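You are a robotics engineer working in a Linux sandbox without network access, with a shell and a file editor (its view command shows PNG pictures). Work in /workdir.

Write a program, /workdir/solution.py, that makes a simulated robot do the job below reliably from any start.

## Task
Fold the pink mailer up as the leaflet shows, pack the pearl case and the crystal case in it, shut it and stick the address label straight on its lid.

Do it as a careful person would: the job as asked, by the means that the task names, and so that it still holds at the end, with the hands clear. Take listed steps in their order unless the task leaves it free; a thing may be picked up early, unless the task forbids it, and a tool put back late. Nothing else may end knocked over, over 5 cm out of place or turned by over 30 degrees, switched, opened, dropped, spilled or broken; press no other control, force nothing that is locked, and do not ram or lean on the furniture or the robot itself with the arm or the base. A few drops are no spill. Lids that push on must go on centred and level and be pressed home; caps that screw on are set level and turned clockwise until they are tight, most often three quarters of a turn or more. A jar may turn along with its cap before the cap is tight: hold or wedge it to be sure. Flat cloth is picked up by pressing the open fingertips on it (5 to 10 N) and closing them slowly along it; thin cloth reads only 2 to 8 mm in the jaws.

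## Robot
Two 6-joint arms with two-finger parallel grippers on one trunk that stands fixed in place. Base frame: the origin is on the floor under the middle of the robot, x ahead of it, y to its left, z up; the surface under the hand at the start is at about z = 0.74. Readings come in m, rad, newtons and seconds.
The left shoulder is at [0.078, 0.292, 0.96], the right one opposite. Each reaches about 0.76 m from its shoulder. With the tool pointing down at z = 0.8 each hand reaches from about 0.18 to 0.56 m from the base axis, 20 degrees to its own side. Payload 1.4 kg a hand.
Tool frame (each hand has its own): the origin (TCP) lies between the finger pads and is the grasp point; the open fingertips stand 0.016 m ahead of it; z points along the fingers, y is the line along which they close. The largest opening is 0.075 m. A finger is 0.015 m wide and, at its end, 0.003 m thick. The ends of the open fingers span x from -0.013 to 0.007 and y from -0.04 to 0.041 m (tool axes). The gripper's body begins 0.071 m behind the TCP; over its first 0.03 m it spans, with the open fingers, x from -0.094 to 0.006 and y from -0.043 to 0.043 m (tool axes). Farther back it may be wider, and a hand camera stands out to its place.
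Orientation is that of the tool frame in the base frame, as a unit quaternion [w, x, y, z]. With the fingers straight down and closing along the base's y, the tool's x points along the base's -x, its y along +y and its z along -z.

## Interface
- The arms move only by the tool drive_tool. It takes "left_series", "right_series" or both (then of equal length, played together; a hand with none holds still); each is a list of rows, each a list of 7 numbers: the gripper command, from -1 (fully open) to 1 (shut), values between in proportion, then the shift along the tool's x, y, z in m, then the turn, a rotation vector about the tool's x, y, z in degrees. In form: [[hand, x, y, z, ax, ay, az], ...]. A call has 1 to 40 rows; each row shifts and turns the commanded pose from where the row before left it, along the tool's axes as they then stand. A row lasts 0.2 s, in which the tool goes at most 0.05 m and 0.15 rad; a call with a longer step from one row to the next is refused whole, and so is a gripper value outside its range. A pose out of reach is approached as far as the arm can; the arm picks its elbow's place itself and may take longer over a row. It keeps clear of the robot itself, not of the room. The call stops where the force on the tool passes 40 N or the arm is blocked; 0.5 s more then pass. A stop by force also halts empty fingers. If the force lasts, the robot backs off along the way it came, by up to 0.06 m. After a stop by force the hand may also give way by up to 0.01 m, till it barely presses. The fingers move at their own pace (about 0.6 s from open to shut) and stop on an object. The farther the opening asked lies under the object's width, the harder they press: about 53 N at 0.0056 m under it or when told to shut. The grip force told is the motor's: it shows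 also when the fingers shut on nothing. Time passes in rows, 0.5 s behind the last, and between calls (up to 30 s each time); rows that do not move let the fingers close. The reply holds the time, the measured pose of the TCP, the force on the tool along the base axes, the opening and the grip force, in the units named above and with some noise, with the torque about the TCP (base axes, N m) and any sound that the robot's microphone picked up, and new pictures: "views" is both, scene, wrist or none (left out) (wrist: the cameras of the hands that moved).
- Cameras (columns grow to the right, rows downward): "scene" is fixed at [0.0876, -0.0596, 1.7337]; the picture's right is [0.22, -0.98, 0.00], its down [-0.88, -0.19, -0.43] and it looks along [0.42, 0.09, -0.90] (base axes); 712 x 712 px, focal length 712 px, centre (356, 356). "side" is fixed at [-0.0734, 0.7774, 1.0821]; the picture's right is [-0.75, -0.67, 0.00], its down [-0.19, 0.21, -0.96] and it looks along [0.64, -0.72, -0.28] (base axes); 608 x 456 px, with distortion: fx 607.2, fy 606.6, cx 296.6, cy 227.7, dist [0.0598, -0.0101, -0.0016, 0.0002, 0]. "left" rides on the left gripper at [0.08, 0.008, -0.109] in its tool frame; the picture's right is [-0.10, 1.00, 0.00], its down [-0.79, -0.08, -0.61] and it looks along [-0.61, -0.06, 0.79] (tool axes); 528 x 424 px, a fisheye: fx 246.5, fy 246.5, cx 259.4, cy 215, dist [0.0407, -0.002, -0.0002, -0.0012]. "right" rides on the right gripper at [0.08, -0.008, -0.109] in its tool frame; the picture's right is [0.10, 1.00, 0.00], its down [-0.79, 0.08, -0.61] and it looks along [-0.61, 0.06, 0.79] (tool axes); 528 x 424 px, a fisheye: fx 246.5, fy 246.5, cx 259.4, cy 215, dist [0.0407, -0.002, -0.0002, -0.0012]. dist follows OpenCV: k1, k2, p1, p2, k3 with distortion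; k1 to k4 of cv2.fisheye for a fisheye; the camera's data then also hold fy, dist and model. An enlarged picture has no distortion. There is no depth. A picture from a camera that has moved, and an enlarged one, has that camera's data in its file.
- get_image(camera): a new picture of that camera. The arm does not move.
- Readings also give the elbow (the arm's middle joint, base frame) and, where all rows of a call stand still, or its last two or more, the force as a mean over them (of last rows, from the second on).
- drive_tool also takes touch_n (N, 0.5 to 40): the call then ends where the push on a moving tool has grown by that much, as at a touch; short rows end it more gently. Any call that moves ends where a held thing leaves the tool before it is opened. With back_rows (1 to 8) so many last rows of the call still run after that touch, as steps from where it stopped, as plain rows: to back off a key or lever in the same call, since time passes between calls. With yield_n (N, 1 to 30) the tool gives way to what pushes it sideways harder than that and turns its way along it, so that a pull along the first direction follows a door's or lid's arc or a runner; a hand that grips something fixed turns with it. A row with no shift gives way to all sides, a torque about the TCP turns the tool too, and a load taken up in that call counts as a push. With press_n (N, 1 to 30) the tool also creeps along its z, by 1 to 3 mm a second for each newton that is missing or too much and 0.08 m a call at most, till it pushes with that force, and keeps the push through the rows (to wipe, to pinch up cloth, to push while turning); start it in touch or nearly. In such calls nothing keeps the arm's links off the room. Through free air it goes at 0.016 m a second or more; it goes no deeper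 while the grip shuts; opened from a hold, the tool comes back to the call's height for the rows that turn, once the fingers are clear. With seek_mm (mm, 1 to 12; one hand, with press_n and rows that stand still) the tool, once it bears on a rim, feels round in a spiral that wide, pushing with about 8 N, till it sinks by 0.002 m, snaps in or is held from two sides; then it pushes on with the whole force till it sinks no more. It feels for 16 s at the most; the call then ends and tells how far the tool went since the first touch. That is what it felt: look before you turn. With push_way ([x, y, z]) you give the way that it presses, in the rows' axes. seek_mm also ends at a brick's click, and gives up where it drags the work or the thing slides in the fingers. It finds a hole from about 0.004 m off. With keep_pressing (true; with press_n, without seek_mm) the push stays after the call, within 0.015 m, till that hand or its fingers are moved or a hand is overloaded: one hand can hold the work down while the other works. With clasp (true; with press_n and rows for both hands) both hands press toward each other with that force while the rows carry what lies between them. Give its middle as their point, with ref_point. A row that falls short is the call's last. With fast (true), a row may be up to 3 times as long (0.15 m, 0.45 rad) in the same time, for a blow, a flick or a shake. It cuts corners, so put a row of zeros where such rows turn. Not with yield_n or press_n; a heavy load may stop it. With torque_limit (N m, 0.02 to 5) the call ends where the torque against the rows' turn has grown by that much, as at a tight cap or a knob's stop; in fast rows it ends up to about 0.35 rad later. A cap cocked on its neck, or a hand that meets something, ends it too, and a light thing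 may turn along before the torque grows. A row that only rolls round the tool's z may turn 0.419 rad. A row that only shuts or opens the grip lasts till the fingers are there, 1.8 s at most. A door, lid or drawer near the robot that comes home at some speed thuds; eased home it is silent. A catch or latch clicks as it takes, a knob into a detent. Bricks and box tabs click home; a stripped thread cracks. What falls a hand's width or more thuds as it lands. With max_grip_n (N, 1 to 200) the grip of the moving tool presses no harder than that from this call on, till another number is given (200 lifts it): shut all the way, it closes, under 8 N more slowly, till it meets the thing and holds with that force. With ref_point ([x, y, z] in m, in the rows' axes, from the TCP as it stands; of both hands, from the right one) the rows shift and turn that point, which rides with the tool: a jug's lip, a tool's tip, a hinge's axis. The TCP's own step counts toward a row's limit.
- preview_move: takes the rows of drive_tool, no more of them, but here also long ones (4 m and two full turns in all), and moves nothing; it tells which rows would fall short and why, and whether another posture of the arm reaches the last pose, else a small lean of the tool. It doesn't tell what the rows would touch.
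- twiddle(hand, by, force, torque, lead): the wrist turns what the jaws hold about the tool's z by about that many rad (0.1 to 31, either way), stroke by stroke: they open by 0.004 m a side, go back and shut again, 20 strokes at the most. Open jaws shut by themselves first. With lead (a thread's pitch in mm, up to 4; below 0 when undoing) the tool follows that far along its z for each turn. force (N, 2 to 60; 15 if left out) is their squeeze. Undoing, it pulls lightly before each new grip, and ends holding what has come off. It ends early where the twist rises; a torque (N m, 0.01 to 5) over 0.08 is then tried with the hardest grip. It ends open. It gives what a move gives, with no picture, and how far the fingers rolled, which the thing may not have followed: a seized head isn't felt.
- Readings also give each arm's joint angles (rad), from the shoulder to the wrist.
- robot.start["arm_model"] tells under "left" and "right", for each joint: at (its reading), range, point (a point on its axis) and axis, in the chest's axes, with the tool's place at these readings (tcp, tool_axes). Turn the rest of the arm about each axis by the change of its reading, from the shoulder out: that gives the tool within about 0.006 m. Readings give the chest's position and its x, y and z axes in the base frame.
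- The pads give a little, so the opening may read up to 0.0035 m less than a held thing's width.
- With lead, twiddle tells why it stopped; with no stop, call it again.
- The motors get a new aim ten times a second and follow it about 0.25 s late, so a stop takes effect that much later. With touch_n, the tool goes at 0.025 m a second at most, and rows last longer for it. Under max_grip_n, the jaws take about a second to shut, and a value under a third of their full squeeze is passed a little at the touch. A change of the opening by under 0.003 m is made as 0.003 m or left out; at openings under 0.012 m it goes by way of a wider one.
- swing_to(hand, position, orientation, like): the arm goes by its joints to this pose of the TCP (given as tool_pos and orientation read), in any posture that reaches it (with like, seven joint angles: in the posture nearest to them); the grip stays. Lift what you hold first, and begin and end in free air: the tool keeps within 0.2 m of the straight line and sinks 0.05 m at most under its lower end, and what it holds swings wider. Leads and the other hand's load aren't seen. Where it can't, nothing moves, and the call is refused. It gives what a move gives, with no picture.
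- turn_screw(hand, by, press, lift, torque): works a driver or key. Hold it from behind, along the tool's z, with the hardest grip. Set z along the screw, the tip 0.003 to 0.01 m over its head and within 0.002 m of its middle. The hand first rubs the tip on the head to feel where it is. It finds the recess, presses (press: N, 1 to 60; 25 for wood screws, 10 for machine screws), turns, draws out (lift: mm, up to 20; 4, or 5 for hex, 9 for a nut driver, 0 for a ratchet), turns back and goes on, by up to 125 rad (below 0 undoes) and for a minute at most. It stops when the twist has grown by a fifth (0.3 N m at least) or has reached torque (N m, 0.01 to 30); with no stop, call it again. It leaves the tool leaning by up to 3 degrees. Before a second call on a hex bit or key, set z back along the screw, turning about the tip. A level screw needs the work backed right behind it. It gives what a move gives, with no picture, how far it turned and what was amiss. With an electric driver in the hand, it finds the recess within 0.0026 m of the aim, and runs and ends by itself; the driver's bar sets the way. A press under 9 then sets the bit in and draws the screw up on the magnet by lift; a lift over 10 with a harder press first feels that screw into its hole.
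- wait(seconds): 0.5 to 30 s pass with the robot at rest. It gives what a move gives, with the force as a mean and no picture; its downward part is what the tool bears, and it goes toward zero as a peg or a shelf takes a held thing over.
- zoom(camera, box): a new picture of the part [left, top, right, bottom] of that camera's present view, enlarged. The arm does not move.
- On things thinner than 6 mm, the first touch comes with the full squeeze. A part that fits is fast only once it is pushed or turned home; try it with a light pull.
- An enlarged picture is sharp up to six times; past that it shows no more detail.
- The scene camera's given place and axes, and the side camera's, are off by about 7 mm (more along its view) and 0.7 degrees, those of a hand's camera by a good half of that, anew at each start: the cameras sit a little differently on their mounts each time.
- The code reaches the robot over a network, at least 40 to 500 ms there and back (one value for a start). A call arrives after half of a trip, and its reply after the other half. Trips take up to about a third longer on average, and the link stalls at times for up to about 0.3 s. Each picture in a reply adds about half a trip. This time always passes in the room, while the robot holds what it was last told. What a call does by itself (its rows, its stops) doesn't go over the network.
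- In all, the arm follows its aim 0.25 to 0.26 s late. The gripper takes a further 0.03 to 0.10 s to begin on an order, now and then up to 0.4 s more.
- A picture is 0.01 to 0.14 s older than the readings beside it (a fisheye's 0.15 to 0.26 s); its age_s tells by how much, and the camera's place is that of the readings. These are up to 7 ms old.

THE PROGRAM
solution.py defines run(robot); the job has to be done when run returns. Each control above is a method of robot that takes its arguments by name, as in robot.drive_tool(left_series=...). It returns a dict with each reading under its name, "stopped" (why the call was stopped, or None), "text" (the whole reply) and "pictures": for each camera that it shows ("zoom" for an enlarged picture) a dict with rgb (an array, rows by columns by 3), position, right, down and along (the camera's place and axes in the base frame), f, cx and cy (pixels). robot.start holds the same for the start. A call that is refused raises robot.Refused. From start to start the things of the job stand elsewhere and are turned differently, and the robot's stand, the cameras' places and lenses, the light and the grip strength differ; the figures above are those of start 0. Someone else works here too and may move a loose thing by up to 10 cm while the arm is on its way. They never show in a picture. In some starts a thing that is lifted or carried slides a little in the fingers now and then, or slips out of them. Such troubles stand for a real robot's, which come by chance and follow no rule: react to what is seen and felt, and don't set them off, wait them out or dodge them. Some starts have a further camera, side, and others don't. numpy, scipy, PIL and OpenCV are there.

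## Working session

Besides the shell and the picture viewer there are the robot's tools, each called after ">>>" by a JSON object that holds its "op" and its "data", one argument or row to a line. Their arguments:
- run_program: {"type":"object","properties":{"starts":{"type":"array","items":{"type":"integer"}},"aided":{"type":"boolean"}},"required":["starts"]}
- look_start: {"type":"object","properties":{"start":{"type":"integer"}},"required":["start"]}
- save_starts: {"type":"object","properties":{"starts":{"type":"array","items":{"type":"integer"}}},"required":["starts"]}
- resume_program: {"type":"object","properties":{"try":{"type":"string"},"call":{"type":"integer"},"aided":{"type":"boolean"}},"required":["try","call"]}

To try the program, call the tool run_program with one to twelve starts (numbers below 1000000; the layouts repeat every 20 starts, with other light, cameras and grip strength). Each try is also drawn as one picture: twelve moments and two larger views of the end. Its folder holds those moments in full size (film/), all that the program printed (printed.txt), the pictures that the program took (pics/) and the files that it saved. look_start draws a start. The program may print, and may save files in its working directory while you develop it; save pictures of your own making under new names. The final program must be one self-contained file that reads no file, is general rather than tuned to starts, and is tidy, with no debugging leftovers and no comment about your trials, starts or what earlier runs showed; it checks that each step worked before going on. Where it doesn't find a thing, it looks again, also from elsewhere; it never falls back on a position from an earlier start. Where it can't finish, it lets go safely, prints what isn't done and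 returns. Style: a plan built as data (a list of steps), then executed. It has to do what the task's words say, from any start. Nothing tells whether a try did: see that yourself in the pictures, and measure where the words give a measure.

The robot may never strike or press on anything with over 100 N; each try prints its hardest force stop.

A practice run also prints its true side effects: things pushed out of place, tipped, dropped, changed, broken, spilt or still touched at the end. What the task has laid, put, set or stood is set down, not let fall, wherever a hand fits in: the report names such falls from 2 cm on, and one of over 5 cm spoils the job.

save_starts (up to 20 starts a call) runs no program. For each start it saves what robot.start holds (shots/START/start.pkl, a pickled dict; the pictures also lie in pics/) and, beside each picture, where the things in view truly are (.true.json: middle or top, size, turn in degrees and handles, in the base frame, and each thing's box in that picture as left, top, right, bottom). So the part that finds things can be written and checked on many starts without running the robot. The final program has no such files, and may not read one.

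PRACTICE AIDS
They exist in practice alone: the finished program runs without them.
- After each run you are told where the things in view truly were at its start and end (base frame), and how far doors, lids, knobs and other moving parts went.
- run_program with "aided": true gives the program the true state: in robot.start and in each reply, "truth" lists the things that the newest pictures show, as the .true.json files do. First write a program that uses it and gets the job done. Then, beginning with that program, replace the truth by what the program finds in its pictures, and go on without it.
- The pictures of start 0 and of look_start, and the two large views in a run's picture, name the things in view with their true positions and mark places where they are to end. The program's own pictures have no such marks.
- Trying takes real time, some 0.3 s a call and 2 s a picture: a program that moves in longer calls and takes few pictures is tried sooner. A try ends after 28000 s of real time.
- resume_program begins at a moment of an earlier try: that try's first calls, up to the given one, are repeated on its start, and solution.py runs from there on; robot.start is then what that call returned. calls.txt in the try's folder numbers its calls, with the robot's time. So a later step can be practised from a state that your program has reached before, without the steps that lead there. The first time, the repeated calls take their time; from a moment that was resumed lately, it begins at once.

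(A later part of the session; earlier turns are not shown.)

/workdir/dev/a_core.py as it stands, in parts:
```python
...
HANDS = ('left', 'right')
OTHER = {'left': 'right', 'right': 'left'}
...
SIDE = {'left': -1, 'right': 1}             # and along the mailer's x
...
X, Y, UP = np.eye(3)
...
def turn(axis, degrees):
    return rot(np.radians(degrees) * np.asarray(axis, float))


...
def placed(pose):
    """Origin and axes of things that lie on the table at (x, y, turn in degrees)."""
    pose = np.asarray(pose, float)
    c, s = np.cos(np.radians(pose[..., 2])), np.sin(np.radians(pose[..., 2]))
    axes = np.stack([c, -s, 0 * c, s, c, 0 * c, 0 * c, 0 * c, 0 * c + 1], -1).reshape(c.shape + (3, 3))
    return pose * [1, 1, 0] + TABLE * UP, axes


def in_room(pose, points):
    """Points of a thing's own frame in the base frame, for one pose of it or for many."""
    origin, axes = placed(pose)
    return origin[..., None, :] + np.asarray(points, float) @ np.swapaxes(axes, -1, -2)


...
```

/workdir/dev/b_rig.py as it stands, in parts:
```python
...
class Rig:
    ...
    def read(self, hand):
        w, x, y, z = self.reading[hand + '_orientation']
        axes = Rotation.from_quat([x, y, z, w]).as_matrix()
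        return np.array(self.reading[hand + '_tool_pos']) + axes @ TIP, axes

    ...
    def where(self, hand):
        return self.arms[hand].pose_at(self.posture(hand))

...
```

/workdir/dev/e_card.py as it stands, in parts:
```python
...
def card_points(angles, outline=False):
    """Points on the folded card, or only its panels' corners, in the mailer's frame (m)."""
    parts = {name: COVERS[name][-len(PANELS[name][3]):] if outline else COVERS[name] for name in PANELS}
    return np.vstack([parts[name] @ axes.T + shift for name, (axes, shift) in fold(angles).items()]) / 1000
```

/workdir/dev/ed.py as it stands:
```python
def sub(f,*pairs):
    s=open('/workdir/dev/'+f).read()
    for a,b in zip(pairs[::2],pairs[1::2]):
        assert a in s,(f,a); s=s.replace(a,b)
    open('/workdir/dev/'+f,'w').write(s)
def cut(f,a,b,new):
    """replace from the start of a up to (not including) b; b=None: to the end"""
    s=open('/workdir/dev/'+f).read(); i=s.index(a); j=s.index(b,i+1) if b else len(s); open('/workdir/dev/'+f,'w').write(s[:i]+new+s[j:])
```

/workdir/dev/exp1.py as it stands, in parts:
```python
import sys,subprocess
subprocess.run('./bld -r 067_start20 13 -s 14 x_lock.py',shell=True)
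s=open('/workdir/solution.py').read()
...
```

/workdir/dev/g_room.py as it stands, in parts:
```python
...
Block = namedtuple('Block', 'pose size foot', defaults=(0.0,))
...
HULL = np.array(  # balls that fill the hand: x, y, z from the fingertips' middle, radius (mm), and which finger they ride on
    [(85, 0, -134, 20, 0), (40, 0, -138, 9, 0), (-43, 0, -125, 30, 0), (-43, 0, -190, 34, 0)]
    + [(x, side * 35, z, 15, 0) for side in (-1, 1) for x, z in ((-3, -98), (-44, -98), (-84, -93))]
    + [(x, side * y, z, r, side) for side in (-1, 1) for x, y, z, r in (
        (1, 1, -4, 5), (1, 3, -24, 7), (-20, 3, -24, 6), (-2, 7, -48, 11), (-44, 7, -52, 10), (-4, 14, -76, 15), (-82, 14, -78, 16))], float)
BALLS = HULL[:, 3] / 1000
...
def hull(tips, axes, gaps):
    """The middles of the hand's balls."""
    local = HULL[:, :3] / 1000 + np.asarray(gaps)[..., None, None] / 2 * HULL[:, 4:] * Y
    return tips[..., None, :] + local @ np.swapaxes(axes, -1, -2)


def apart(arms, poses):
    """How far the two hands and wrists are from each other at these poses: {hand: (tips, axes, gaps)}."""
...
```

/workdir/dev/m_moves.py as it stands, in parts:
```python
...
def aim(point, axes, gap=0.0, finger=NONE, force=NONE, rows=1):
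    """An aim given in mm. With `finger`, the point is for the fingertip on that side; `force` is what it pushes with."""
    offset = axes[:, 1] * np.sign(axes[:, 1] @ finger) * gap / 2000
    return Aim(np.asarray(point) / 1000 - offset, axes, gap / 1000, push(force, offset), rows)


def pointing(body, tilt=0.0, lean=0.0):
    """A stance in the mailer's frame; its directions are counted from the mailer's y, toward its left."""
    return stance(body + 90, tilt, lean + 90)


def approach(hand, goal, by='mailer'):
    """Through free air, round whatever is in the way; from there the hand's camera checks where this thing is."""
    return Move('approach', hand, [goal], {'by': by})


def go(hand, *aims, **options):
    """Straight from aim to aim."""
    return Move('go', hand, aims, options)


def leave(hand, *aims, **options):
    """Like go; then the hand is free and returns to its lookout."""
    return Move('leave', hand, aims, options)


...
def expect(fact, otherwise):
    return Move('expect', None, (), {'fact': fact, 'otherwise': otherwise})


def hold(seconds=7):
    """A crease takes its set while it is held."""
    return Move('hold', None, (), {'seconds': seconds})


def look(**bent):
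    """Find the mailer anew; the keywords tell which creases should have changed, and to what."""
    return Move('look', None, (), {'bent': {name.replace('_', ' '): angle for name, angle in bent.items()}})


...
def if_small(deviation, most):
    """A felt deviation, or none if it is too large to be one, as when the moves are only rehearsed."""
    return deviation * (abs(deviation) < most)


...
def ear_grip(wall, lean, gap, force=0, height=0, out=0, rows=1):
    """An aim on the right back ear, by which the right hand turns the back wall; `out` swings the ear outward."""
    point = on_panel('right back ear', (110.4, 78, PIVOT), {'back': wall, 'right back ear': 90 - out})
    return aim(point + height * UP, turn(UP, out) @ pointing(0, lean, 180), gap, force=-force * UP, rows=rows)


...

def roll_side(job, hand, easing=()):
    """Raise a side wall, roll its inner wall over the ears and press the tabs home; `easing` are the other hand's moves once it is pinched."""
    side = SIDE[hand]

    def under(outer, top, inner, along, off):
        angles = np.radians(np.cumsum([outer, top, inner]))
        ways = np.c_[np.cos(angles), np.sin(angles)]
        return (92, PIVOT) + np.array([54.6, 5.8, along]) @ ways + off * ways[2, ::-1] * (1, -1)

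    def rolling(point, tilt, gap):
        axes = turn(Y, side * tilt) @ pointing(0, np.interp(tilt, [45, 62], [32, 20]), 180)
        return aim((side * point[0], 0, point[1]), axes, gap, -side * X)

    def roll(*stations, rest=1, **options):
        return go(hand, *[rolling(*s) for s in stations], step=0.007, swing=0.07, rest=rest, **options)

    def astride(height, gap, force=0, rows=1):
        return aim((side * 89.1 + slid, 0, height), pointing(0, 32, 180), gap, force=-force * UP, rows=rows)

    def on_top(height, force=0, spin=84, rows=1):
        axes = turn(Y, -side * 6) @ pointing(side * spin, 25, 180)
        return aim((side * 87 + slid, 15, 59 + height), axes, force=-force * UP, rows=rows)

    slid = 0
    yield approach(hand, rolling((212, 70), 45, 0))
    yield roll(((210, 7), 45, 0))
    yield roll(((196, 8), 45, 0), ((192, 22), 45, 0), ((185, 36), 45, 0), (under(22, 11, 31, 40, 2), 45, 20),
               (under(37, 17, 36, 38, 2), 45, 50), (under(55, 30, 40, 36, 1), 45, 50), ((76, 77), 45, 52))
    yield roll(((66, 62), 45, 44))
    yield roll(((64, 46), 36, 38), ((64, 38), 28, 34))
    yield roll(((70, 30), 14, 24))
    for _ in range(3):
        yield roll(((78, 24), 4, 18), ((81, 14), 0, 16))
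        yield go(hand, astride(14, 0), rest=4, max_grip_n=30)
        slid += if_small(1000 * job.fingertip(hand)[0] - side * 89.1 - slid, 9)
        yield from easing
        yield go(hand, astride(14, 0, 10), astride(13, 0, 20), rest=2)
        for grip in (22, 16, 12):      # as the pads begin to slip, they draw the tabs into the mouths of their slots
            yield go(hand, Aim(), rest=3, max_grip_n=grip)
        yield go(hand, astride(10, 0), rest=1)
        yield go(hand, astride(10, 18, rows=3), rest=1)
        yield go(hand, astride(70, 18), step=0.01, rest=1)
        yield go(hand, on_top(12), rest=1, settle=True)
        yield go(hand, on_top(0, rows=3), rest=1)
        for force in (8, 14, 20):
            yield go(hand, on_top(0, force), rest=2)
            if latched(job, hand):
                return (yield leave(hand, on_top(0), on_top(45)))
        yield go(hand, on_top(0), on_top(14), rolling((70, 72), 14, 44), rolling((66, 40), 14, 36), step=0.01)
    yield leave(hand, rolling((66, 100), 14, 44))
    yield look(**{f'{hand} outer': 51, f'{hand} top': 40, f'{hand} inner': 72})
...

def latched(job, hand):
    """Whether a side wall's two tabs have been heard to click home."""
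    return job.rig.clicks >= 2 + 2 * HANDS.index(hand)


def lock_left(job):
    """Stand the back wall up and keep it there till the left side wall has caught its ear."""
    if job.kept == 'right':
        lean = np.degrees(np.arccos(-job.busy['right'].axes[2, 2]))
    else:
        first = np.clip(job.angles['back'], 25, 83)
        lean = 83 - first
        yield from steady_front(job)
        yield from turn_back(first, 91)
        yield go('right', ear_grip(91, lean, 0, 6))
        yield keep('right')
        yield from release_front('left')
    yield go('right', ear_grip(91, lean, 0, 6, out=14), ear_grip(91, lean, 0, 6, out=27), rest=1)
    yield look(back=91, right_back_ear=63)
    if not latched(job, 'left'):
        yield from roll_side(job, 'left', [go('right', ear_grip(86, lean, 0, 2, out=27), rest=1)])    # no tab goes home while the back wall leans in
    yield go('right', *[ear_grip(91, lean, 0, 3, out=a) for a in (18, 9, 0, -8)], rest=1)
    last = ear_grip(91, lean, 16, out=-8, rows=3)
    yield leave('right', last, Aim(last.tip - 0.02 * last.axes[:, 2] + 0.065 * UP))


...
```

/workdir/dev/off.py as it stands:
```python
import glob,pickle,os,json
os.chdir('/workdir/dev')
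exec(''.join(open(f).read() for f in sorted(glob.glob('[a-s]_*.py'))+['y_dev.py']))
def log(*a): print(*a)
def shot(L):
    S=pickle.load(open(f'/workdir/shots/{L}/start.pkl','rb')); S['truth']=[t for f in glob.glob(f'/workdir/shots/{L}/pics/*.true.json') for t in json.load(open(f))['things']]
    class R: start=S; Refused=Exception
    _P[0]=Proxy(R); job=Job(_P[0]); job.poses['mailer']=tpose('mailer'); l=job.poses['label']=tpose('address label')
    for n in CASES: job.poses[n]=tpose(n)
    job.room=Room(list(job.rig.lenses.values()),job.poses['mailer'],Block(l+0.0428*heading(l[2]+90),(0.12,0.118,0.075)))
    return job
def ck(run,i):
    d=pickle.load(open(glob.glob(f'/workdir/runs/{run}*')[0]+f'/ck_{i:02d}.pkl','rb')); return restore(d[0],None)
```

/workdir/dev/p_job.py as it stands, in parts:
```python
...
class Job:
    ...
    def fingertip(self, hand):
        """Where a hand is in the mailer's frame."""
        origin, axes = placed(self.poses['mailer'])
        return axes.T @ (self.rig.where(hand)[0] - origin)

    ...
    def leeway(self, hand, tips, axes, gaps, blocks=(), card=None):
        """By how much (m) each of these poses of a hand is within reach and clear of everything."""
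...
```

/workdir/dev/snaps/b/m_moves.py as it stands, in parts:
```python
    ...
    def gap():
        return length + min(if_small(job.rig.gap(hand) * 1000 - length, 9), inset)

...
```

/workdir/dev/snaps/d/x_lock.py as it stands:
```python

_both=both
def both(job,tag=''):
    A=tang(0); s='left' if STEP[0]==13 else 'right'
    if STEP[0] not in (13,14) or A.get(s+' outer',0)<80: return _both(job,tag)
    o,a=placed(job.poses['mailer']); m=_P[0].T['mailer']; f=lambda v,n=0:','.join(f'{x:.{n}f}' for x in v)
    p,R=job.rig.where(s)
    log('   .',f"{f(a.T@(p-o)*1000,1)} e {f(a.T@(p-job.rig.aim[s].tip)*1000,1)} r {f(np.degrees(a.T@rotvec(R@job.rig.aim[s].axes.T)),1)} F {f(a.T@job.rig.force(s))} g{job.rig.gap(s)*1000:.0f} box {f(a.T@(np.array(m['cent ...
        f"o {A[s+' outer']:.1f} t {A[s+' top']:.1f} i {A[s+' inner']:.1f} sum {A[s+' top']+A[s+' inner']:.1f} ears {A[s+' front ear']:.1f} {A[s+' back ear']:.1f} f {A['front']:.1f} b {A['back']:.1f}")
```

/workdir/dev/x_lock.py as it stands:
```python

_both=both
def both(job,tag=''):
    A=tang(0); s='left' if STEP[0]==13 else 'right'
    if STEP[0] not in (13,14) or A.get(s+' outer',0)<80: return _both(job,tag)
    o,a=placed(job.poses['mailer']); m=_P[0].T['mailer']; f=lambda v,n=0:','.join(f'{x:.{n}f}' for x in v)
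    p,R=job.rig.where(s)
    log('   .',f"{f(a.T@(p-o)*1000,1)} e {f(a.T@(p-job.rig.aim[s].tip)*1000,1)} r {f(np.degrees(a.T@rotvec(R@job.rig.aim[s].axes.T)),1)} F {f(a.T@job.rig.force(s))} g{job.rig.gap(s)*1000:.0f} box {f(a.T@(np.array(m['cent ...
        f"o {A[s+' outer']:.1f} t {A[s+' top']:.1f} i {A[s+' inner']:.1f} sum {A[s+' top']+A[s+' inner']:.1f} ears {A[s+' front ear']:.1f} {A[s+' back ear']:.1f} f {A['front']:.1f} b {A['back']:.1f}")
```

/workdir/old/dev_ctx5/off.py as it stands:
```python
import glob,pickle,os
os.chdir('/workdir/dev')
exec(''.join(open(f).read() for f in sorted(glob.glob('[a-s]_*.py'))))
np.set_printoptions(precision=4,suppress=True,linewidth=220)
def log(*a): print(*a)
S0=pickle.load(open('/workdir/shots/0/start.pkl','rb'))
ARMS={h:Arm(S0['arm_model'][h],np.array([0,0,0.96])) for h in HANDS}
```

```bash
cd /workdir; ls runs/088_start31/ runs/088_start31/film | head -40; sed -n 495,507p runs/088_start31/calls.txt | cut -c1-200
```

```text
runs/088_start31/:
calls.txt
film
film.png
log.txt
looks.pkl
pics
printed.txt
solution.py

runs/088_start31/film:
00_1011s.png
01_1064s.png
02_1064s.png
03_1124s.png
04_1183s.png
05_1183s.png
06_1247s.png
07_1247s.png
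08_1313s.png
09_1383s.png
10_1383s.png
11_1420s.png
495 1064.2 s drive_tool
496 1065.7 s drive_tool
497 1067.7 s drive_tool
498 1070.0 s drive_tool
499 1072.5 s drive_tool
500 1074.7 s drive_tool
501 1075.9 s drive_tool
502 1077.9 s drive_tool
503 1079.5 s drive_tool
504 1081.1 s drive_tool
505 1082.7 s drive_tool
506 1084.5 s drive_tool
507 1087.2 s drive_tool
```

```bash
cd /workdir/dev; cat > t20.py <<'E'
exec(open('off.py').read())
job=shot(0); job.room.open[:]=1; job.room.top[:]=1; job.room.feeder=Block((2,2,0),(0.1,0.1,0.1))
import sys
hand=sys.argv[1]; helper=OTHER[hand]; side=SIDE[hand]
A={'back':90,'front':88,'left back ear':90,'left front ear':90,'right back ear':85,'right front ear':95,'left outer':90,'left top':70,'left inner':110}
if hand=='right': A|={'right outer':90,'right top':70,'right inner':110}
pts=np.vstack([card_points(A|{'lid':l}) for l in (-12,-4,4)])
poses=np.array([(x,0,-90) for x in ((0.365,0.385) if hand=='left' else (0.365,0.385))])
rng=np.random.default_rng(0); N=60000
yp=rng.uniform(-25,15,N); lean=rng.uniform(25,45,N); yr=rng.uniform(-42,42,N); tau=rng.uniform(20,75,N); az=rng.uniform(-70,30,N); roll=rng.uniform(-180,180,N)
Ta=np.c_[np.full(N,side*89.1),yp,np.full(N,14)]/1000; Aa=np.array([pointing(0,l,180) for l in lean])
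Ab=np.array([pointing(r,t,side*(90-a)) for r,t,a in zip(roll,tau,az)])
Tb=np.c_[np.full(N,side*88),yr,np.full(N,60)]/1000
tree=cKDTree(pts)
cl=(tree.query(hull(Tb,Ab,0))[0]-BALLS)[:,HULL[:,2]<-30].min(1)
ca=(tree.query(hull(Ta,Aa,0.007))[0]-BALLS)[:,HULL[:,2]<-85].min(1)
sc=np.minimum(cl,ca+0.004); k=np.where(sc>0.003)[0]; print(len(k))
best=sc[k].copy(); AP=np.full(len(k),1.); LW=AP.copy(); LA=AP.copy()
for p in poses:
    R=placed(p)[1]; a=(in_room(p,Ta[k]),R@Aa[k],np.full(len(k),0.007)); b=(in_room(p,Tb[k]),R@Ab[k],np.zeros(len(k)))
    AP=np.minimum(AP,apart(job.rig.arms,{hand:a,helper:b})); LW=np.minimum(LW,job.leeway(helper,*b)); LA=np.minimum(LA,job.leeway(hand,*a))
tot=np.min([best+0.008,AP-0.005,LW*2,LA*4],0)
for i in np.argsort(-tot)[:25]:
    j=k[i]; print(f'yp {yp[j]:.0f} lean {lean[j]:.0f} yr {yr[j]:.0f} tau {tau[j]:.0f} az {az[j]:.0f} body {roll[j]:.0f} | card {cl[j]*1000:.0f} {ca[j]*1000:.0f} apart {AP[i]*1000:.0f} lw {LW[i]*1000:.0f} {LA[i]*1000:.0f} x {Ab[j][:,0].round(2)} y {Ab[j][:,1].round(2)}')
E
python3 t20.py left; python3 t20.py right
```

```text
15704
yp -7 lean 43 yr -19 tau 67 az -25 body -42 | card 4 22 apart 2 lw 29 9 x [-0.51 -0.82  0.27] y [-0.21  0.43  0.88]
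yp -14 lean 35 yr -14 tau 67 az -31 body -37 | card 5 28 apart 1 lw 21 8 x [-0.54 -0.83  0.09] y [-0.28  0.28  0.92]
yp -10 lean 37 yr -15 tau 66 az -33 body -36 | card 6 26 apart -1 lw 17 10 x [-0.56 -0.82  0.05] y [-0.31  0.27  0.91]
yp -10 lean 41 yr 5 tau 74 az -34 body 14 | card 5 25 apart -1 lw 48 8 x [-0.2  -0.66 -0.72] y [-0.57 -0.52  0.63]
yp -1 lean 38 yr 14 tau 74 az -41 body -10 | card 4 23 apart -2 lw 36 19 x [-0.46 -0.74 -0.5 ] y [-0.51 -0.24  0.82]
yp 2 lean 34 yr -4 tau 61 az -34 body -46 | card 4 11 apart -3 lw 35 27 x [-0.63 -0.75  0.18] y [-0.27  0.44  0.86]
yp 8 lean 32 yr -37 tau 56 az -48 body -63 | card 4 1 apart -3 lw 6 35 x [-0.81 -0.54  0.21] y [-0.18  0.58  0.8 ]
yp -15 lean 38 yr -18 tau 66 az -38 body -34 | card 5 28 apart -3 lw 7 5 x [-0.59 -0.8  -0.07] y [-0.37  0.19  0.91]
yp -8 lean 44 yr -23 tau 66 az -31 body 13 | card 9 23 apart -3 lw 19 7 x [-0.13 -0.76 -0.63] y [-0.6  -0.45  0.66]
yp -15 lean 45 yr -17 tau 74 az -26 body 23 | card 7 26 apart -3 lw 41 1 x [-0.11 -0.68 -0.73] y [-0.49 -0.6   0.63]
yp -8 lean 42 yr -12 tau 69 az -39 body -33 | card 4 23 apart -4 lw 10 8 x [-0.6  -0.8  -0.09] y [-0.34  0.15  0.93]
yp 0 lean 29 yr -34 tau 57 az -58 body -68 | card 9 3 apart -4 lw -2 31 x [-0.88 -0.45  0.15] y [-0.13  0.55  0.83]
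yp -13 lean 41 yr -30 tau 62 az -29 body 2 | card 12 26 apart -4 lw 8 4 x [-0.21 -0.86 -0.47] y [-0.6  -0.26  0.75]
yp -16 lean 35 yr -19 tau 62 az -38 body -36 | card 8 29 apart -4 lw 9 7 x [-0.6  -0.8  -0.03] y [-0.39  0.26  0.89]
yp -22 lean 27 yr -24 tau 60 az -29 body -30 | card 14 22 apart -4 lw 14 11 x [-0.5  -0.87  0.02] y [-0.42  0.26  0.87]
yp -13 lean 44 yr -32 tau 62 az -23 body 34 | card 16 26 apart -4 lw 36 2 x [ 0.15 -0.66 -0.73] y [-0.56 -0.67  0.49]
yp -22 lean 34 yr -21 tau 73 az -22 body 41 | card 14 32 apart -5 lw 62 1 x [ 0.08 -0.52 -0.85] y [-0.45 -0.78  0.43]
yp -20 lean 33 yr -33 tau 56 az -23 body -39 | card 10 31 apart -5 lw 23 6 x [-0.52 -0.83  0.22] y [-0.39  0.45  0.8 ]
yp -18 lean 42 yr -23 tau 75 az -17 body 51 | card 14 29 apart -5 lw 60 -1 x [ 0.12 -0.42 -0.9 ] y [-0.37 -0.86  0.35]
yp -12 lean 37 yr -20 tau 61 az -36 body -21 | card 15 27 apart -5 lw 7 8 x [-0.47 -0.85 -0.22] y [-0.53  0.07  0.84]
yp -23 lean 37 yr -33 tau 60 az -33 body -26 | card 13 32 apart -5 lw -1 -3 x [-0.5  -0.86 -0.11] y [-0.48  0.17  0.86]
yp -23 lean 30 yr -9 tau 72 az -26 body 28 | card 4 28 apart -5 lw 53 6 x [-0.02 -0.63 -0.78] y [-0.53 -0.65  0.55]
yp 0 lean 38 yr -8 tau 73 az -29 body 15 | card 6 21 apart -5 lw 38 21 x [-0.17 -0.73 -0.66] y [-0.52 -0.5   0.69]
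yp 11 lean 35 yr -32 tau 50 az -62 body 104 | card 24 4 apart -5 lw 10 35 x [ 0.93  0.32 -0.18] y [ 0.09 -0.66 -0.74]
yp -20 lean 30 yr -11 tau 61 az -32 body -39 | card 6 26 apart -5 lw 27 8 x [-0.58 -0.81  0.11] y [-0.34  0.36  0.87]
15575
yp 5 lean 30 yr -40 tau 72 az -42 body -50 | card 14 0 apart -0 lw 3 34 x [-0.25 -0.17 -0.95] y [-0.66  0.75  0.04]
yp -10 lean 35 yr -19 tau 69 az -23 body 43 | card 3 25 apart -1 lw 31 14 x [ 0.49 -0.82  0.31] y [-0.18 -0.44 -0.88]
yp -12 lean 37 yr -12 tau 65 az -30 body 36 | card 4 27 apart -2 lw 26 8 x [ 0.53 -0.84  0.09] y [-0.31 -0.3  -0.9 ]
yp -20 lean 37 yr -37 tau 53 az -10 body 60 | card 6 30 apart -2 lw 9 1 x [ 0.57 -0.55  0.61] y [-0.25 -0.83 -0.51]
yp 3 lean 29 yr -34 tau 58 az -58 body 65 | card 12 1 apart -3 lw -2 33 x [ 0.88 -0.47  0.09] y [-0.19 -0.51 -0.84]
yp -18 lean 38 yr -21 tau 75 az -23 body -38 | card 13 29 apart -3 lw 49 2 x [-0.03 -0.53 -0.85] y [-0.46  0.76 -0.46]
yp -14 lean 42 yr -32 tau 69 az -15 body -38 | card 7 26 apart -4 lw 50 3 x [-0.13 -0.65 -0.75] y [-0.42  0.72 -0.55]
yp -19 lean 41 yr -38 tau 74 az -12 body -41 | card 9 29 apart -2 lw 55 -2 x [-0.1  -0.63 -0.77] y [-0.33  0.75 -0.58]
yp -8 lean 44 yr -23 tau 66 az -31 body 13 | card 3 23 apart -4 lw 8 7 x [ 0.38 -0.88 -0.27] y [-0.48  0.06 -0.87]
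yp -13 lean 41 yr -30 tau 62 az -29 body 2 | card 11 26 apart -4 lw 7 4 x [ 0.25 -0.88 -0.4 ] y [-0.58  0.2  -0.79]
yp -17 lean 45 yr -29 tau 74 az -22 body -43 | card 12 28 apart -4 lw 58 -1 x [-0.08 -0.49 -0.87] y [-0.45  0.79 -0.41]
yp -22 lean 31 yr -12 tau 64 az -35 body 20 | card 7 28 apart -4 lw 15 6 x [ 0.47 -0.85 -0.23] y [-0.5  -0.04 -0.87]
yp -18 lean 29 yr -22 tau 70 az -25 body -12 | card 4 21 apart -4 lw 26 12 x [ 0.15 -0.82 -0.55] y [-0.5   0.42 -0.76]
yp -3 lean 39 yr -7 tau 66 az -34 body 7 | card 4 23 apart -4 lw 22 15 x [ 0.34 -0.84 -0.42] y [-0.56  0.18 -0.81]
yp -3 lean 36 yr -16 tau 59 az -28 body 8 | card 3 21 apart -4 lw 23 19 x [ 0.28 -0.91 -0.29] y [-0.59  0.08 -0.81]
yp -13 lean 44 yr -32 tau 62 az -23 body 34 | card 5 26 apart -4 lw 17 2 x [ 0.46 -0.87  0.17] y [-0.35 -0.35 -0.87]
yp -10 lean 29 yr -7 tau 64 az -33 body 25 | card 5 14 apart -4 lw 23 20 x [ 0.48 -0.87 -0.13] y [-0.45 -0.12 -0.89]
yp -15 lean 44 yr -30 tau 67 az -21 body -17 | card 7 27 apart -5 lw 26 1 x [ 0.05 -0.82 -0.57] y [-0.5   0.47 -0.73]
yp 13 lean 33 yr -35 tau 53 az -50 body -119 | card 22 -1 apart -5 lw 3 38 x [-0.83  0.54 -0.15] y [0.24 0.58 0.78]
yp -13 lean 39 yr -6 tau 71 az -29 body -25 | card 5 27 apart -5 lw 50 6 x [ 0.05 -0.64 -0.77] y [-0.56  0.62 -0.55]
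yp -9 lean 41 yr -10 tau 75 az -24 body -33 | card 4 24 apart -5 lw 55 8 x [ 0.02 -0.59 -0.81] y [-0.47  0.7  -0.53]
yp 13 lean 33 yr -39 tau 62 az -33 body 44 | card 4 -0 apart -5 lw 1 38 x [ 0.61 -0.77  0.17] y [-0.28 -0.42 -0.86]
yp -13 lean 42 yr -1 tau 69 az -38 body -27 | card 19 26 apart -5 lw 49 4 x [ 0.   -0.53 -0.85] y [-0.68  0.62 -0.39]
yp -24 lean 35 yr -9 tau 64 az -32 body 47 | card 4 33 apart -5 lw 31 -1 x [ 0.61 -0.76  0.23] y [-0.22 -0.44 -0.87]
yp 14 lean 36 yr -35 tau 69 az -29 body -156 | card 5 5 apart -5 lw -5 36 x [-0.45  0.89  0.09] y [0.35 0.09 0.93]
```

```bash
cd /workdir/dev; python3 - <<'E'
import sys; sys.path.insert(0,'/workdir/dev')
from ed import *
cut('m_moves.py','    def astride(','def latched(','''    def astride(height, gap, force=0, rows=1):
        return aim((side * 89.1 + slid, 0, height), pointing(0, 32, 180), gap, force=force * (BIAS * side * X - UP), rows=rows)

    slid = 0
    yield approach(hand, rolling((212, 70), 45, 0))
    yield roll(((210, 7), 45, 0))
    yield roll(((196, 8), 45, 0), ((192, 22), 45, 0), ((185, 36), 45, 0), (under(22, 11, 31, 40, 2), 45, 20),
               (under(37, 17, 36, 38, 2), 45, 50), (under(55, 30, 40, 36, 1), 45, 50), ((76, 77), 45, 52))
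    yield roll(((66, 62), 45, 44))
    yield roll(((64, 46), 36, 38), ((64, 38), 28, 34))
    yield roll(((70, 30), 14, 24))
    yield roll(((78, 24), 4, 18), ((81, 14), 0, 16))
    yield go(hand, astride(14, 0), rest=4, max_grip_n=30)
    slid += if_small(1000 * job.fingertip(hand)[0] - side * 89.1 - slid, 9)
    yield from easing
    yield hold()
    for grip in (12, 16, 20, 24, 28):
        yield go(hand, astride(14 if grip == 12 else 36, 12, rows=3), astride(42, 12), step=0.01, rest=1)
        yield go(hand, astride(42, 0), rest=4, max_grip_n=grip)
        for force in np.array([0.5, 0.8, 1]) * min(grip + 3, 23):
            yield go(hand, astride(42, 0, force), rest=2)
            if latched(job, hand):
                break
        yield go(hand, astride(38, 0), rest=1)
        if latched(job, hand):
            break
    yield leave(hand, astride(38, 18, rows=3), astride(100, 18))
    yield expect(latched(job, hand), f'the {hand} wall has not clicked home')


BIAS = 0.2


''')
sub('x_lock.py',"g{job.rig.gap(s)*1000:.0f} box","g{job.rig.gap(s)*1000:.1f}/{job.rig.reading[s+'_grasp_force']:.0f} box")
E
cat >> x_lock.py <<'E'
TRIES=1
E
./bld -r 083_start31 13 -s 15 x_lock.py;  python3 t5.py 2>&1 | grep -i lock
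```

```text
resume: try 083_start31 call 472
built 155742
13 lock the left side wal 420-440    -       -    | 340-410 350-385    -    |    -       -       -    |
14 lock the right side wa 395-495 395-495 395-485 | 340-495 340-495 340-495 | 320-495 320-495 320-495 |
```

>>> {"op": "resume_program", "data": {
  "try": "083_start31",
  "call": 472,
  "aided": true
}}

```text
start 31: the program ran to its end; ended at 1152 s after 64 calls; force stops 0; side effects: none; picture: runs/089_start31/film.png
truly, at the start (base frame, m): pink mailer middle [0.295, 0.009, 0.741], turned -109.0 degrees; pearl case middle [0.511, 0.131, 0.748], turned 86.0 degrees; pink mailer inside top [0.299, 0.008, 0.742], turned -109.0 degrees; crystal case middle [0.341, 0.292, 0.748], turned -116.0 degrees; address label middle [0.339, -0.295, 0.815], turned -78.0 degrees; pink mailer left outer wall middle [0.334, 0.122, 0.741], turned to -0.0 degrees (shut 90.0, open 0.0); pink mailer left wall top middle [0.344, 0.151, 0.741], turned to 0.0 degrees (shut 90.0, open 0.0); pink mailer left front ear middle [0.258, 0.14, 0.741], turned to -0.0 degrees (shut 90.0, open 0.0); pink mailer left inner wall middle [0.353, 0.179, 0.741], turned to 0.0 degrees (shut 90.0, open 0.0); pink mailer left back ear middle [0.405, 0.09, 0.741], turned to 0.0 degrees (shut 90.0, open 0.0); pink mailer front wall middle [0.22, 0.035, 0.741], turned to 0.0 degrees (shut 90.0, open 0.0); pink mailer right outer wall middle [0.257, -0.104, 0.741], turned to -0.0 degrees (shut 90.0, open 0.0); pink mailer right wall top middle [0.247, -0.132, 0.741], turned to 0.0 degrees (shut 90.0, open 0.0); pink mailer right front ear middle [0.185, -0.072, 0.741], turned to -0.0 degrees (shut 90.0, open 0.0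); pink mailer back wall middle [0.371, -0.016, 0.741], turned to -0.0 degrees (shut 90.0, open 0.0); pink mailer right inner wall middle [0.238, -0.16, 0.741], turned to 0.0 degrees (shut 90.0, open 0.0)
truly, at the end (base frame, m): pink mailer middle [0.397, 0.005, 0.763], turned -86.0 degrees; pearl case middle [0.503, 0.324, 0.748], turned -1.0 degrees; pink mailer inside top [0.401, 0.006, 0.762], turned -86.0 degrees; crystal case middle [0.327, 0.399, 0.748], turned -139.0 degrees; address label middle [0.339, -0.295, 0.815], turned -78.0 degrees; label feeder middle [0.381, -0.286, 0.777], turned -78.0 degrees; pink mailer right inner wall middle [0.415, -0.171, 0.773], turned to 21.3 degrees (shut 90.0, open 0.0); pink mailer left wall top middle [0.406, 0.132, 0.805], turned to 33.9 degrees (shut 90.0, open 0.0); pink mailer right wall top middle [0.408, -0.144, 0.763], turned to 0.3 degrees (shut 90.0, open 0.0); pink mailer left inner wall middle [0.413, 0.108, 0.815], turned to 74.2 degrees (shut 90.0, open 0.0); pink mailer left front ear middle [0.373, 0.093, 0.801], turned to 89.1 degrees (shut 90.0, open 0.0); pink mailer right front ear middle [0.386, -0.082, 0.801], turned to 97.7 degrees (shut 90.0, open 0.0); pink mailer left outer wall middle [0.397, 0.115, 0.783], turned to 51.8 degrees (shut 90.0, open 0.0); pink mailer right outer wall middle [0.406, -0.114, 0.763], turned to 0.6 degrees (shut 90.0, open 0.0); pink mailer right back ear middle [0.467, -0.084, 0.771], turned to 76.2 degrees (shut 90.0, open 0.0); pink mailer left back ear middle [0.453, 0.099, 0.772], turned to 89.3 degrees (shut 90.0, open 0.0)
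truly, parts that move: pink mailer left outer wall turns from 90 (shut) to 0 (open) degrees: -0 at the start, -0 to 90.5 on the way, 51.8 at the end; pink mailer left wall top turns from 90 (shut) to 0 (open) degrees: 0 at the start, 0 to 60.5 on the way, 33.9 at the end; pink mailer left front ear turns from 90 (shut) to 0 (open) degrees: -0 at the start, -0 to 96 on the way, 89.1 at the end; pink mailer left inner wall turns from 90 (shut) to 0 (open) degrees: 0 at the start, 0 to 124.6 on the way, 74.2 at the end; pink mailer left back ear turns from 90 (shut) to 0 (open) degrees: 0 at the start, 0 to 91.5 on the way, 89.3 at the end; pink mailer front wall turns from 90 (shut) to 0 (open) degrees: 0 at the start, 0 to 90 on the way, 86 at the end; pink mailer right outer wall turns from 90 (shut) to 0 (open) degrees: -0 at the start, -0 to 1.3 on the way, 0.6 at the end; pink mailer right wall top turns from 90 (shut) to 0 (open) degrees: 0 at the start, 0 to 0.3 on the way, 0.3 at the end
```

```bash
cd /workdir/dev; cat ../runs/089*/log.txt | cut -c1-170 | tail -n +17 | head -75
```

```text
[497]    . -76.3,5.2,34.1 e 2.7,5.2,4.1 r 0.7,-0.9,0.2 F -0,0,1 g32.0/1 box -0.7,2.0,1.0 0.3 o 88.1 t 55.9 i 74.3 sum 130.2 ears 95.9 91.5 f 86.3 b 91.0
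[498]    . -78.4,3.4,30.0 e 3.2,3.4,2.9 r 0.7,-0.9,0.1 F 0,-2,1 g22.6/1 box 0.3,1.9,1.0 0.3 o 87.7 t 59.4 i 92.4 sum 151.8 ears 90.0 90.7 f 86.3 b 91.0
[499]    . -82.1,4.5,16.2 e 6.9,4.5,2.2 r 0.6,-1.7,-0.0 F 1,1,1 g14.7/1 box 0.3,1.9,1.0 0.3 o 89.6 t 58.6 i 112.1 sum 170.7 ears 89.7 89.5 f 86.3 b 91.0
[500]    . -85.1,4.2,15.5 e 4.0,4.2,1.5 r 0.5,-1.0,0.2 F 1,-2,2 g7.0/47 box 0.3,1.9,1.0 1.3 o 90.3 t 60.5 i 119.2 sum 179.7 ears 89.8 89.7 f 86.3 b 91.0
[501]    . -86.6,4.5,15.6 e 2.5,4.5,1.6 r 0.6,-0.8,1.0 F 1,-1,2 g7.0/47 box -2.6,4.0,1.0 2.3 o 90.3 t 60.5 i 119.2 sum 179.7 ears 89.8 89.7 f 86.3 b 91.0
[503]    . -84.9,-0.2,38.4 e 0.2,-0.2,-3.6 r -0.3,-0.3,-0.1 F -0,0,-2 g12.2/2 box -4.6,3.1,3.0 2.3 o 89.8 t 49.3 i 119.5 sum 168.8 ears 89.6 89.5 f 86.3 b 91.0
[504]    . -86.5,0.6,39.2 e -1.4,0.6,-2.8 r -0.1,0.3,0.7 F -1,2,-2 g7.4/15 box -4.6,3.1,4.0 2.3 o 90.5 t 54.4 i 123.7 sum 178.1 ears 90.0 90.0 f 86.3 b 91.0
[505]    . -90.0,-2.7,34.6 e -4.9,-2.7,-7.4 r -0.7,0.5,0.8 F 2,2,2 g7.2/14 box -5.7,1.1,2.0 2.3 o 90.5 t 56.3 i 123.0 sum 179.3 ears 90.0 90.0 f 86.3 b 91.0
[506]    . -91.8,-4.3,32.3 e -6.7,-4.3,-9.7 r -0.9,0.7,1.1 F 2,2,9 g7.2/15 box -5.7,1.1,1.0 2.3 o 90.5 t 57.6 i 121.9 sum 179.5 ears 90.0 90.0 f 86.3 b 91.0
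[507]    . -92.3,-5.2,31.3 e -7.2,-5.2,-10.7 r -0.7,0.8,1.2 F 3,3,12 g7.2/15 box -5.7,1.1,1.0 2.3 o 90.4 t 58.0 i 121.5 sum 179.5 ears 90.0 90.0 f 86.3 b 91.0
[508]    . -87.6,0.6,38.0 e -2.5,0.6,-0.0 r -0.2,0.5,0.8 F -1,0,-2 g7.0/14 box -5.6,3.1,3.0 2.3 o 90.5 t 57.8 i 121.7 sum 179.5 ears 90.0 90.0 f 86.3 b 91.0
[509]    . -86.4,0.8,40.4 e -1.3,0.8,-1.6 r -0.3,0.4,0.1 F -1,0,-2 g12.5/2 box -5.6,3.1,3.0 2.3 o 89.6 t 50.2 i 116.9 sum 167.1 ears 89.5 89.5 f 86.3 b 91.0
[510]    . -87.0,1.0,40.9 e -2.0,1.0,-1.1 r -0.2,0.4,0.5 F -1,1,-2 g7.0/19 box -4.6,3.1,3.0 2.3 o 90.5 t 54.1 i 123.9 sum 178.0 ears 90.0 90.0 f 86.3 b 91.0
[511]    . -89.9,-3.2,35.2 e -4.8,-3.2,-6.8 r -0.7,0.6,0.9 F 2,1,10 g7.0/18 box -4.7,2.1,1.0 2.3 o 90.5 t 56.6 i 122.8 sum 179.4 ears 90.0 90.0 f 86.3 b 91.0
[512]    . -93.2,-5.3,31.9 e -8.1,-5.3,-10.1 r -1.1,1.3,1.1 F 2,-0,20 g7.0/18 box -4.7,2.1,1.0 2.3 o 90.5 t 58.0 i 121.6 sum 179.6 ears 90.0 90.0 f 86.3 b 91.0
[513]    . -94.0,-6.4,29.4 e -8.9,-6.4,-12.6 r -1.3,1.3,1.0 F 3,-1,20 g7.0/18 box -4.7,2.1,1.0 2.3 o 90.4 t 58.3 i 121.2 sum 179.5 ears 90.0 90.0 f 86.3 b 91.0
[514]    . -87.2,0.8,36.3 e -2.2,0.8,-1.7 r 0.0,0.5,0.9 F -1,-1,-1 g7.0/18 box -4.6,3.1,2.0 2.3 o 90.5 t 57.9 i 121.6 sum 179.5 ears 90.0 90.0 f 86.3 b 91.0
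[515]    . -86.5,0.2,40.1 e -1.4,0.2,-1.9 r -0.1,0.1,0.2 F -0,0,-2 g12.3/1 box -4.6,3.1,2.0 2.3 o 89.6 t 50.0 i 117.3 sum 167.3 ears 89.5 89.5 f 86.3 b 91.0
[516]    . -87.1,0.4,40.7 e -2.1,0.4,-1.3 r -0.1,0.2,0.7 F 1,2,-2 g6.9/28 box -4.6,3.1,3.0 2.3 o 90.5 t 53.6 i 124.5 sum 178.1 ears 90.0 90.0 f 86.3 b 91.0
[517]    . -91.6,-3.6,35.0 e -6.5,-3.6,-7.0 r -0.4,0.6,1.2 F 1,-0,16 g6.7/27 box -5.7,2.1,1.0 2.3 o 90.5 t 56.2 i 123.2 sum 179.4 ears 89.9 89.9 f 86.3 b 91.0
[518]    . -95.0,-7.1,29.6 e -9.9,-7.1,-12.4 r -1.1,1.2,1.0 F 4,-1,23 g6.9/27 box -5.7,2.1,1.0 2.3 o 90.5 t 57.5 i 122.0 sum 179.5 ears 90.0 90.0 f 86.3 b 91.0
[519]    . -96.1,-8.5,27.0 e -11.0,-8.5,-15.0 r -1.4,1.1,0.9 F 4,-1,29 g6.9/28 box -5.7,2.1,1.0 2.3 o 90.4 t 58.1 i 121.5 sum 179.6 ears 90.0 89.9 f 86.3 b 91.0
[520]    . -87.8,1.1,37.1 e -2.7,1.1,-0.9 r 0.2,0.4,1.0 F -1,1,0 g6.7/28 box -4.6,3.1,1.0 2.3 o 90.5 t 58.0 i 121.6 sum 179.6 ears 90.0 90.0 f 86.3 b 91.0
[521]    . -86.5,1.1,40.2 e -1.4,1.1,-1.8 r -0.1,0.1,0.3 F -0,-0,-2 g12.2/2 box -4.6,3.1,2.0 2.3 o 89.6 t 51.0 i 116.5 sum 167.5 ears 89.5 89.5 f 86.3 b 91.0
[522]    . -86.9,1.3,40.5 e -1.8,1.3,-1.5 r -0.1,0.2,0.7 F -1,-0,-0 g6.7/28 box -4.6,3.1,2.0 2.3 o 90.5 t 53.6 i 124.6 sum 178.2 ears 90.0 90.0 f 86.3 b 91.0
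[523]    . -91.1,-1.6,35.5 e -6.1,-1.6,-6.5 r -0.3,0.5,0.8 F 2,-1,18 g6.7/28 box -4.6,3.1,1.0 2.3 o 90.5 t 56.5 i 123.0 sum 179.5 ears 89.9 89.9 f 86.3 b 91.0
[524]    . -94.0,-4.7,31.4 e -8.9,-4.7,-10.6 r -0.6,1.1,0.8 F 3,-0,22 g6.7/28 box -4.6,3.1,1.0 2.3 o 90.5 t 57.5 i 122.0 sum 179.5 ears 90.0 90.0 f 86.3 b 91.0
[525]    . -95.6,-6.5,28.3 e -10.5,-6.5,-13.7 r -1.2,1.2,0.8 F 4,1,26 g6.7/28 box -4.6,3.1,1.0 2.3 o 90.4 t 57.9 i 121.7 sum 179.6 ears 90.0 89.9 f 86.3 b 91.0
[526]    . -87.2,2.4,38.2 e -2.1,2.4,0.2 r 0.3,0.4,0.7 F -1,1,0 g6.7/27 box -4.6,4.1,1.0 1.3 o 90.5 t 57.5 i 122.0 sum 179.5 ears 90.0 90.0 f 86.3 b 91.0
[527]    . -85.5,1.5,40.0 e -0.4,1.5,-2.0 r -0.1,0.3,0.1 F -1,1,-0 g12.2/2 box -4.6,3.1,2.0 2.3 o 89.7 t 50.7 i 117.0 sum 167.7 ears 89.8 89.9 f 86.3 b 91.0
[528]    . -86.3,2.1,40.0 e -1.2,2.1,-2.0 r -0.1,0.2,0.7 F 1,0,1 g6.9/26 box -3.6,4.1,2.0 2.3 o 90.5 t 53.9 i 124.4 sum 178.3 ears 90.0 90.0 f 86.3 b 91.0
[529]    . -90.4,-1.0,35.1 e -5.3,-1.0,-6.9 r -0.3,0.4,0.7 F 2,-1,17 g6.7/26 box -3.6,3.1,1.0 2.3 o 90.5 t 56.4 i 123.0 sum 179.4 ears 90.0 90.0 f 86.3 b 91.0
[530]    . -93.8,-4.9,29.7 e -8.7,-4.9,-12.3 r -1.1,1.2,0.8 F 2,-1,23 g6.9/26 box -3.6,3.1,1.0 2.3 o 90.5 t 57.7 i 121.8 sum 179.5 ears 90.0 90.0 f 86.3 b 91.0
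[531]    . -94.8,-5.6,28.3 e -9.7,-5.6,-13.7 r -1.1,1.2,0.9 F 5,1,26 g6.9/26 box -3.6,3.1,1.0 2.3 o 90.4 t 58.1 i 121.5 sum 179.6 ears 90.0 89.9 f 86.3 b 91.0
[532]    . -87.6,2.6,38.3 e -2.5,2.6,0.3 r 0.5,0.1,1.0 F -0,-0,-0 g6.9/26 box -3.6,4.1,1.0 2.3 o 90.5 t 57.9 i 121.6 sum 179.5 ears 90.0 90.0 f 86.3 b 91.0
[533]    . -85.7,1.1,99.3 e -0.7,1.1,-0.7 r 0.0,0.2,0.1 F 0,1,-1 g17.9/0 box -3.6,3.1,2.0 2.3 o 90.5 t 34.0 i 74.4 sum 108.4 ears 89.1 89.3 f 86.3 b 91.0
[534]   TROUBLE the left wall has not clicked home
[534] GIVEN UP
```

```bash
cd /workdir/dev; python3 - <<'E'
import sys; sys.path.insert(0,'/workdir/dev')
from ed import *
cut('m_moves.py','def roll_side(','def latched(','''def roll_side(job, hand, steadying=lambda firmly: ()):
    """Raise a side wall, roll its inner wall over the ears and press the tabs home; `steadying` gives the other hand's moves."""
    side, slid = SIDE[hand], 0

    def rolling(x, z, tilt, gap):
        return aim((side * x + slid, 12, z), turn(Y, side * tilt) @ pointing(0, 35, 180), gap, -side * X)

    def pressing(spin, lean, tilt, gap, x, y, z, force=0):
        return aim((side * x + slid, y, z), turn(Y, side * tilt) @ pointing(side * spin, lean, 180), gap, side * X + Y, -force * UP)

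    def roll(*stations, rest=1, **options):
        return go(hand, *[rolling(*s) for s in stations], step=0.007, swing=0.07, rest=rest, **options)

    def press(*stations, rest=1):
        return go(hand, *[pressing(*s) for s in stations], step=0.005, swing=0.06, rest=rest)

    climb = [(0, 35, 0, 14, 92.8, 12, 42), (20, 33, 3, 20, 95, 15, 46), (40, 30, 8, 30, 96, 21, 51), (55, 28, 14, 40, 94.5, 27, 55),
             (70, 28, 22, 48, 93, 32, 57), (79, 28, 30, 50, 92.5, 35, 58.5, 0.5)]
    yield approach(hand, rolling(212, 70, 45, 0))
    yield roll((210, 7, 45, 0))
    yield roll((196, 8, 45, 0), (192, 22, 45, 0), (185, 36, 45, 0), (167, 60, 45, 20), (154, 70, 45, 40), (141, 76, 45, 58),
               (104, 82, 45, 72), (76, 77, 45, 70))
    yield roll((70, 69, 45, 56), (66, 62, 45, 44))
    yield roll((64, 46, 36, 38), (64, 38, 28, 34))
    yield roll((70, 30, 14, 24))
    for outward in (0, 2, -1.5):
        yield roll((78, 24, 4, 18), (81, 14, 0, 16))
        yield roll((86, 14, 0, 6), rest=4, max_grip_n=20)
        yield hold()
        slid += if_small(1000 * job.fingertip(hand)[0] - side * (88 - outward) - slid, 11)
        yield roll((82, 16, 0, 14))
        yield press(*climb[:3])
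        yield press(*climb[3:])
        # the far fingertip bears on the wall's top, the near one swings the tabs out over their slots
        yield press((84, 28, 30, 50, 87.5, 37, 59.5, 1), (84, 28, 30, 50, 87.5, 37, 59.5, 4))
        yield press((80, 27, 14, 54, 88.5, 39, 59, 4), (78, 27, 3, 58, 89, 39, 59, 4), rest=2)
        yield press((80, 27, -4, 58, 89, 39, 59, 4), (84, 27, -7, 58, 89, 39, 59, 4), rest=2)
        for force in (10, 15, 20):
            yield press((84, 27, -7, 58, 89, 39, 58, force), rest=2)
            if not latched(job, hand):
                yield from steadying(False)
            if latched(job, hand):
                yield press((84, 27, -7, 58, 89, 39, 59, 2), (77, 27, -4, 58, 88, 39, 58))
                return (yield leave(hand, pressing(74, 27, 0, 58, 85, 36, 100), step=0.005))
        yield press((84, 27, -7, 58, 89, 39, 59, 4), (80, 27, 14, 54, 88.5, 39, 59, 4))
        yield from steadying(True)
        yield press((79, 28, 30, 50, 99, 35, 58.5), *climb[-2::-1])
    yield leave(hand, rolling(70, 50, 10, 44), rolling(70, 105, 10, 44), step=0.01)
    yield look(**{f'{hand} outer': 51, f'{hand} top': 36, f'{hand} inner': 72})
    yield expect(latched(job, hand), f'the {hand} wall has not clicked home')


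''')
sub('m_moves.py','''        yield from roll_side(job, 'left', [go('right', ear_grip(86, lean, 0, 2, out=27), rest=1)])    # no tab goes home while the back wall leans in
''','''        yield from roll_side(job, 'left', steadying)
''','''    """Stand the back wall up and keep it there till the left side wall has caught its ear."""
''','''    """Stand the back wall up and keep it there till the left side wall has caught its ear."""
    def steadying(firmly):      # held firmly, the back wall leans in, which keeps the tabs from going home
        yield go('right', ear_grip(91 if firmly else 85, lean, 0, 6 if firmly else 2, out=27), rest=2)

''')
E
python3 - <<'E'
import numpy as np
def under(outer, top, inner, along, off):
    angles = np.radians(np.cumsum([outer, top, inner]))
    ways = np.c_[np.cos(angles), np.sin(angles)]
    return (92, .8) + np.array([54.6, 5.8, along]) @ ways + off * ways[2, ::-1] * (1, -1)
print(under(22,11,31,40,2),under(30,14,34,39,2),under(37,17,36,38,2),under(55,30,40,36,1))
E
cd /workdir/dev; cat > t21.py <<'E'
exec(open('off.py').read())
job=shot(0)
for hand in HANDS:
  A={'back':91,'front':88,'left back ear':90,'left front ear':90,'right back ear':85,'right front ear':95}
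  for l in (-8,0,3):
    tree=cKDTree(card_points(A|{'lid':l})[card_points(A|{'lid':l})[:,2]>0.04]); out=[]
    for m in roll_side(job,hand):
        if m.aims and m.verb=='go': out.append(min((tree.query(hull(a.tip,a.axes,a.gap))[0]-BALLS)[HULL[:,2]<-60].min() for a in m.aims))
    print(hand,l,(np.array(out[:16])*1000).round())
E
python3 t21.py; python3 t5.py 2>&1 | grep -i lock
```

```text
[166.82096172  59.48744596] [153.52200903  69.8609516 ] [141.01465331  76.35139883] [103.99317707  81.3666809 ]
left -8 [132.  29.  16.  12.  11.  10.  10.  10.   4.   7.  28.  16.  17.  18.  18.  18.]
left 0 [130.  23.   8.  -0.  -0.  -0.  -0.   0.  -9.  -8.  13.   3.   6.  11.  11.  11.]
left 3 [129.  22.   6.  -5.  -5.  -4.  -4.  -3. -12. -14.   7.  -2.   1.   7.   7.   7.]
right -8 [132.  29.  16.  12.  11.  10.  10.  10.   4.   7.  29.  16.  17.  19.  19.  19.]
right 0 [130.  23.   8.  -0.  -0.  -0.  -0.   0.  -9.  -8.  13.   3.   6.  11.  11.  11.]
right 3 [129.  22.   6.  -5.  -5.  -4.  -4.  -4. -12. -12.   7.  -2.   2.   7.   7.   7.]
13 lock the left side wal 420-440    -       -    | 335-410 350-385    -    | 380-380    -       -    |
14 lock the right side wa 385-495 385-495 380-485 | 335-495 335-495 335-495 | 310-495 310-495 310-495 |
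```

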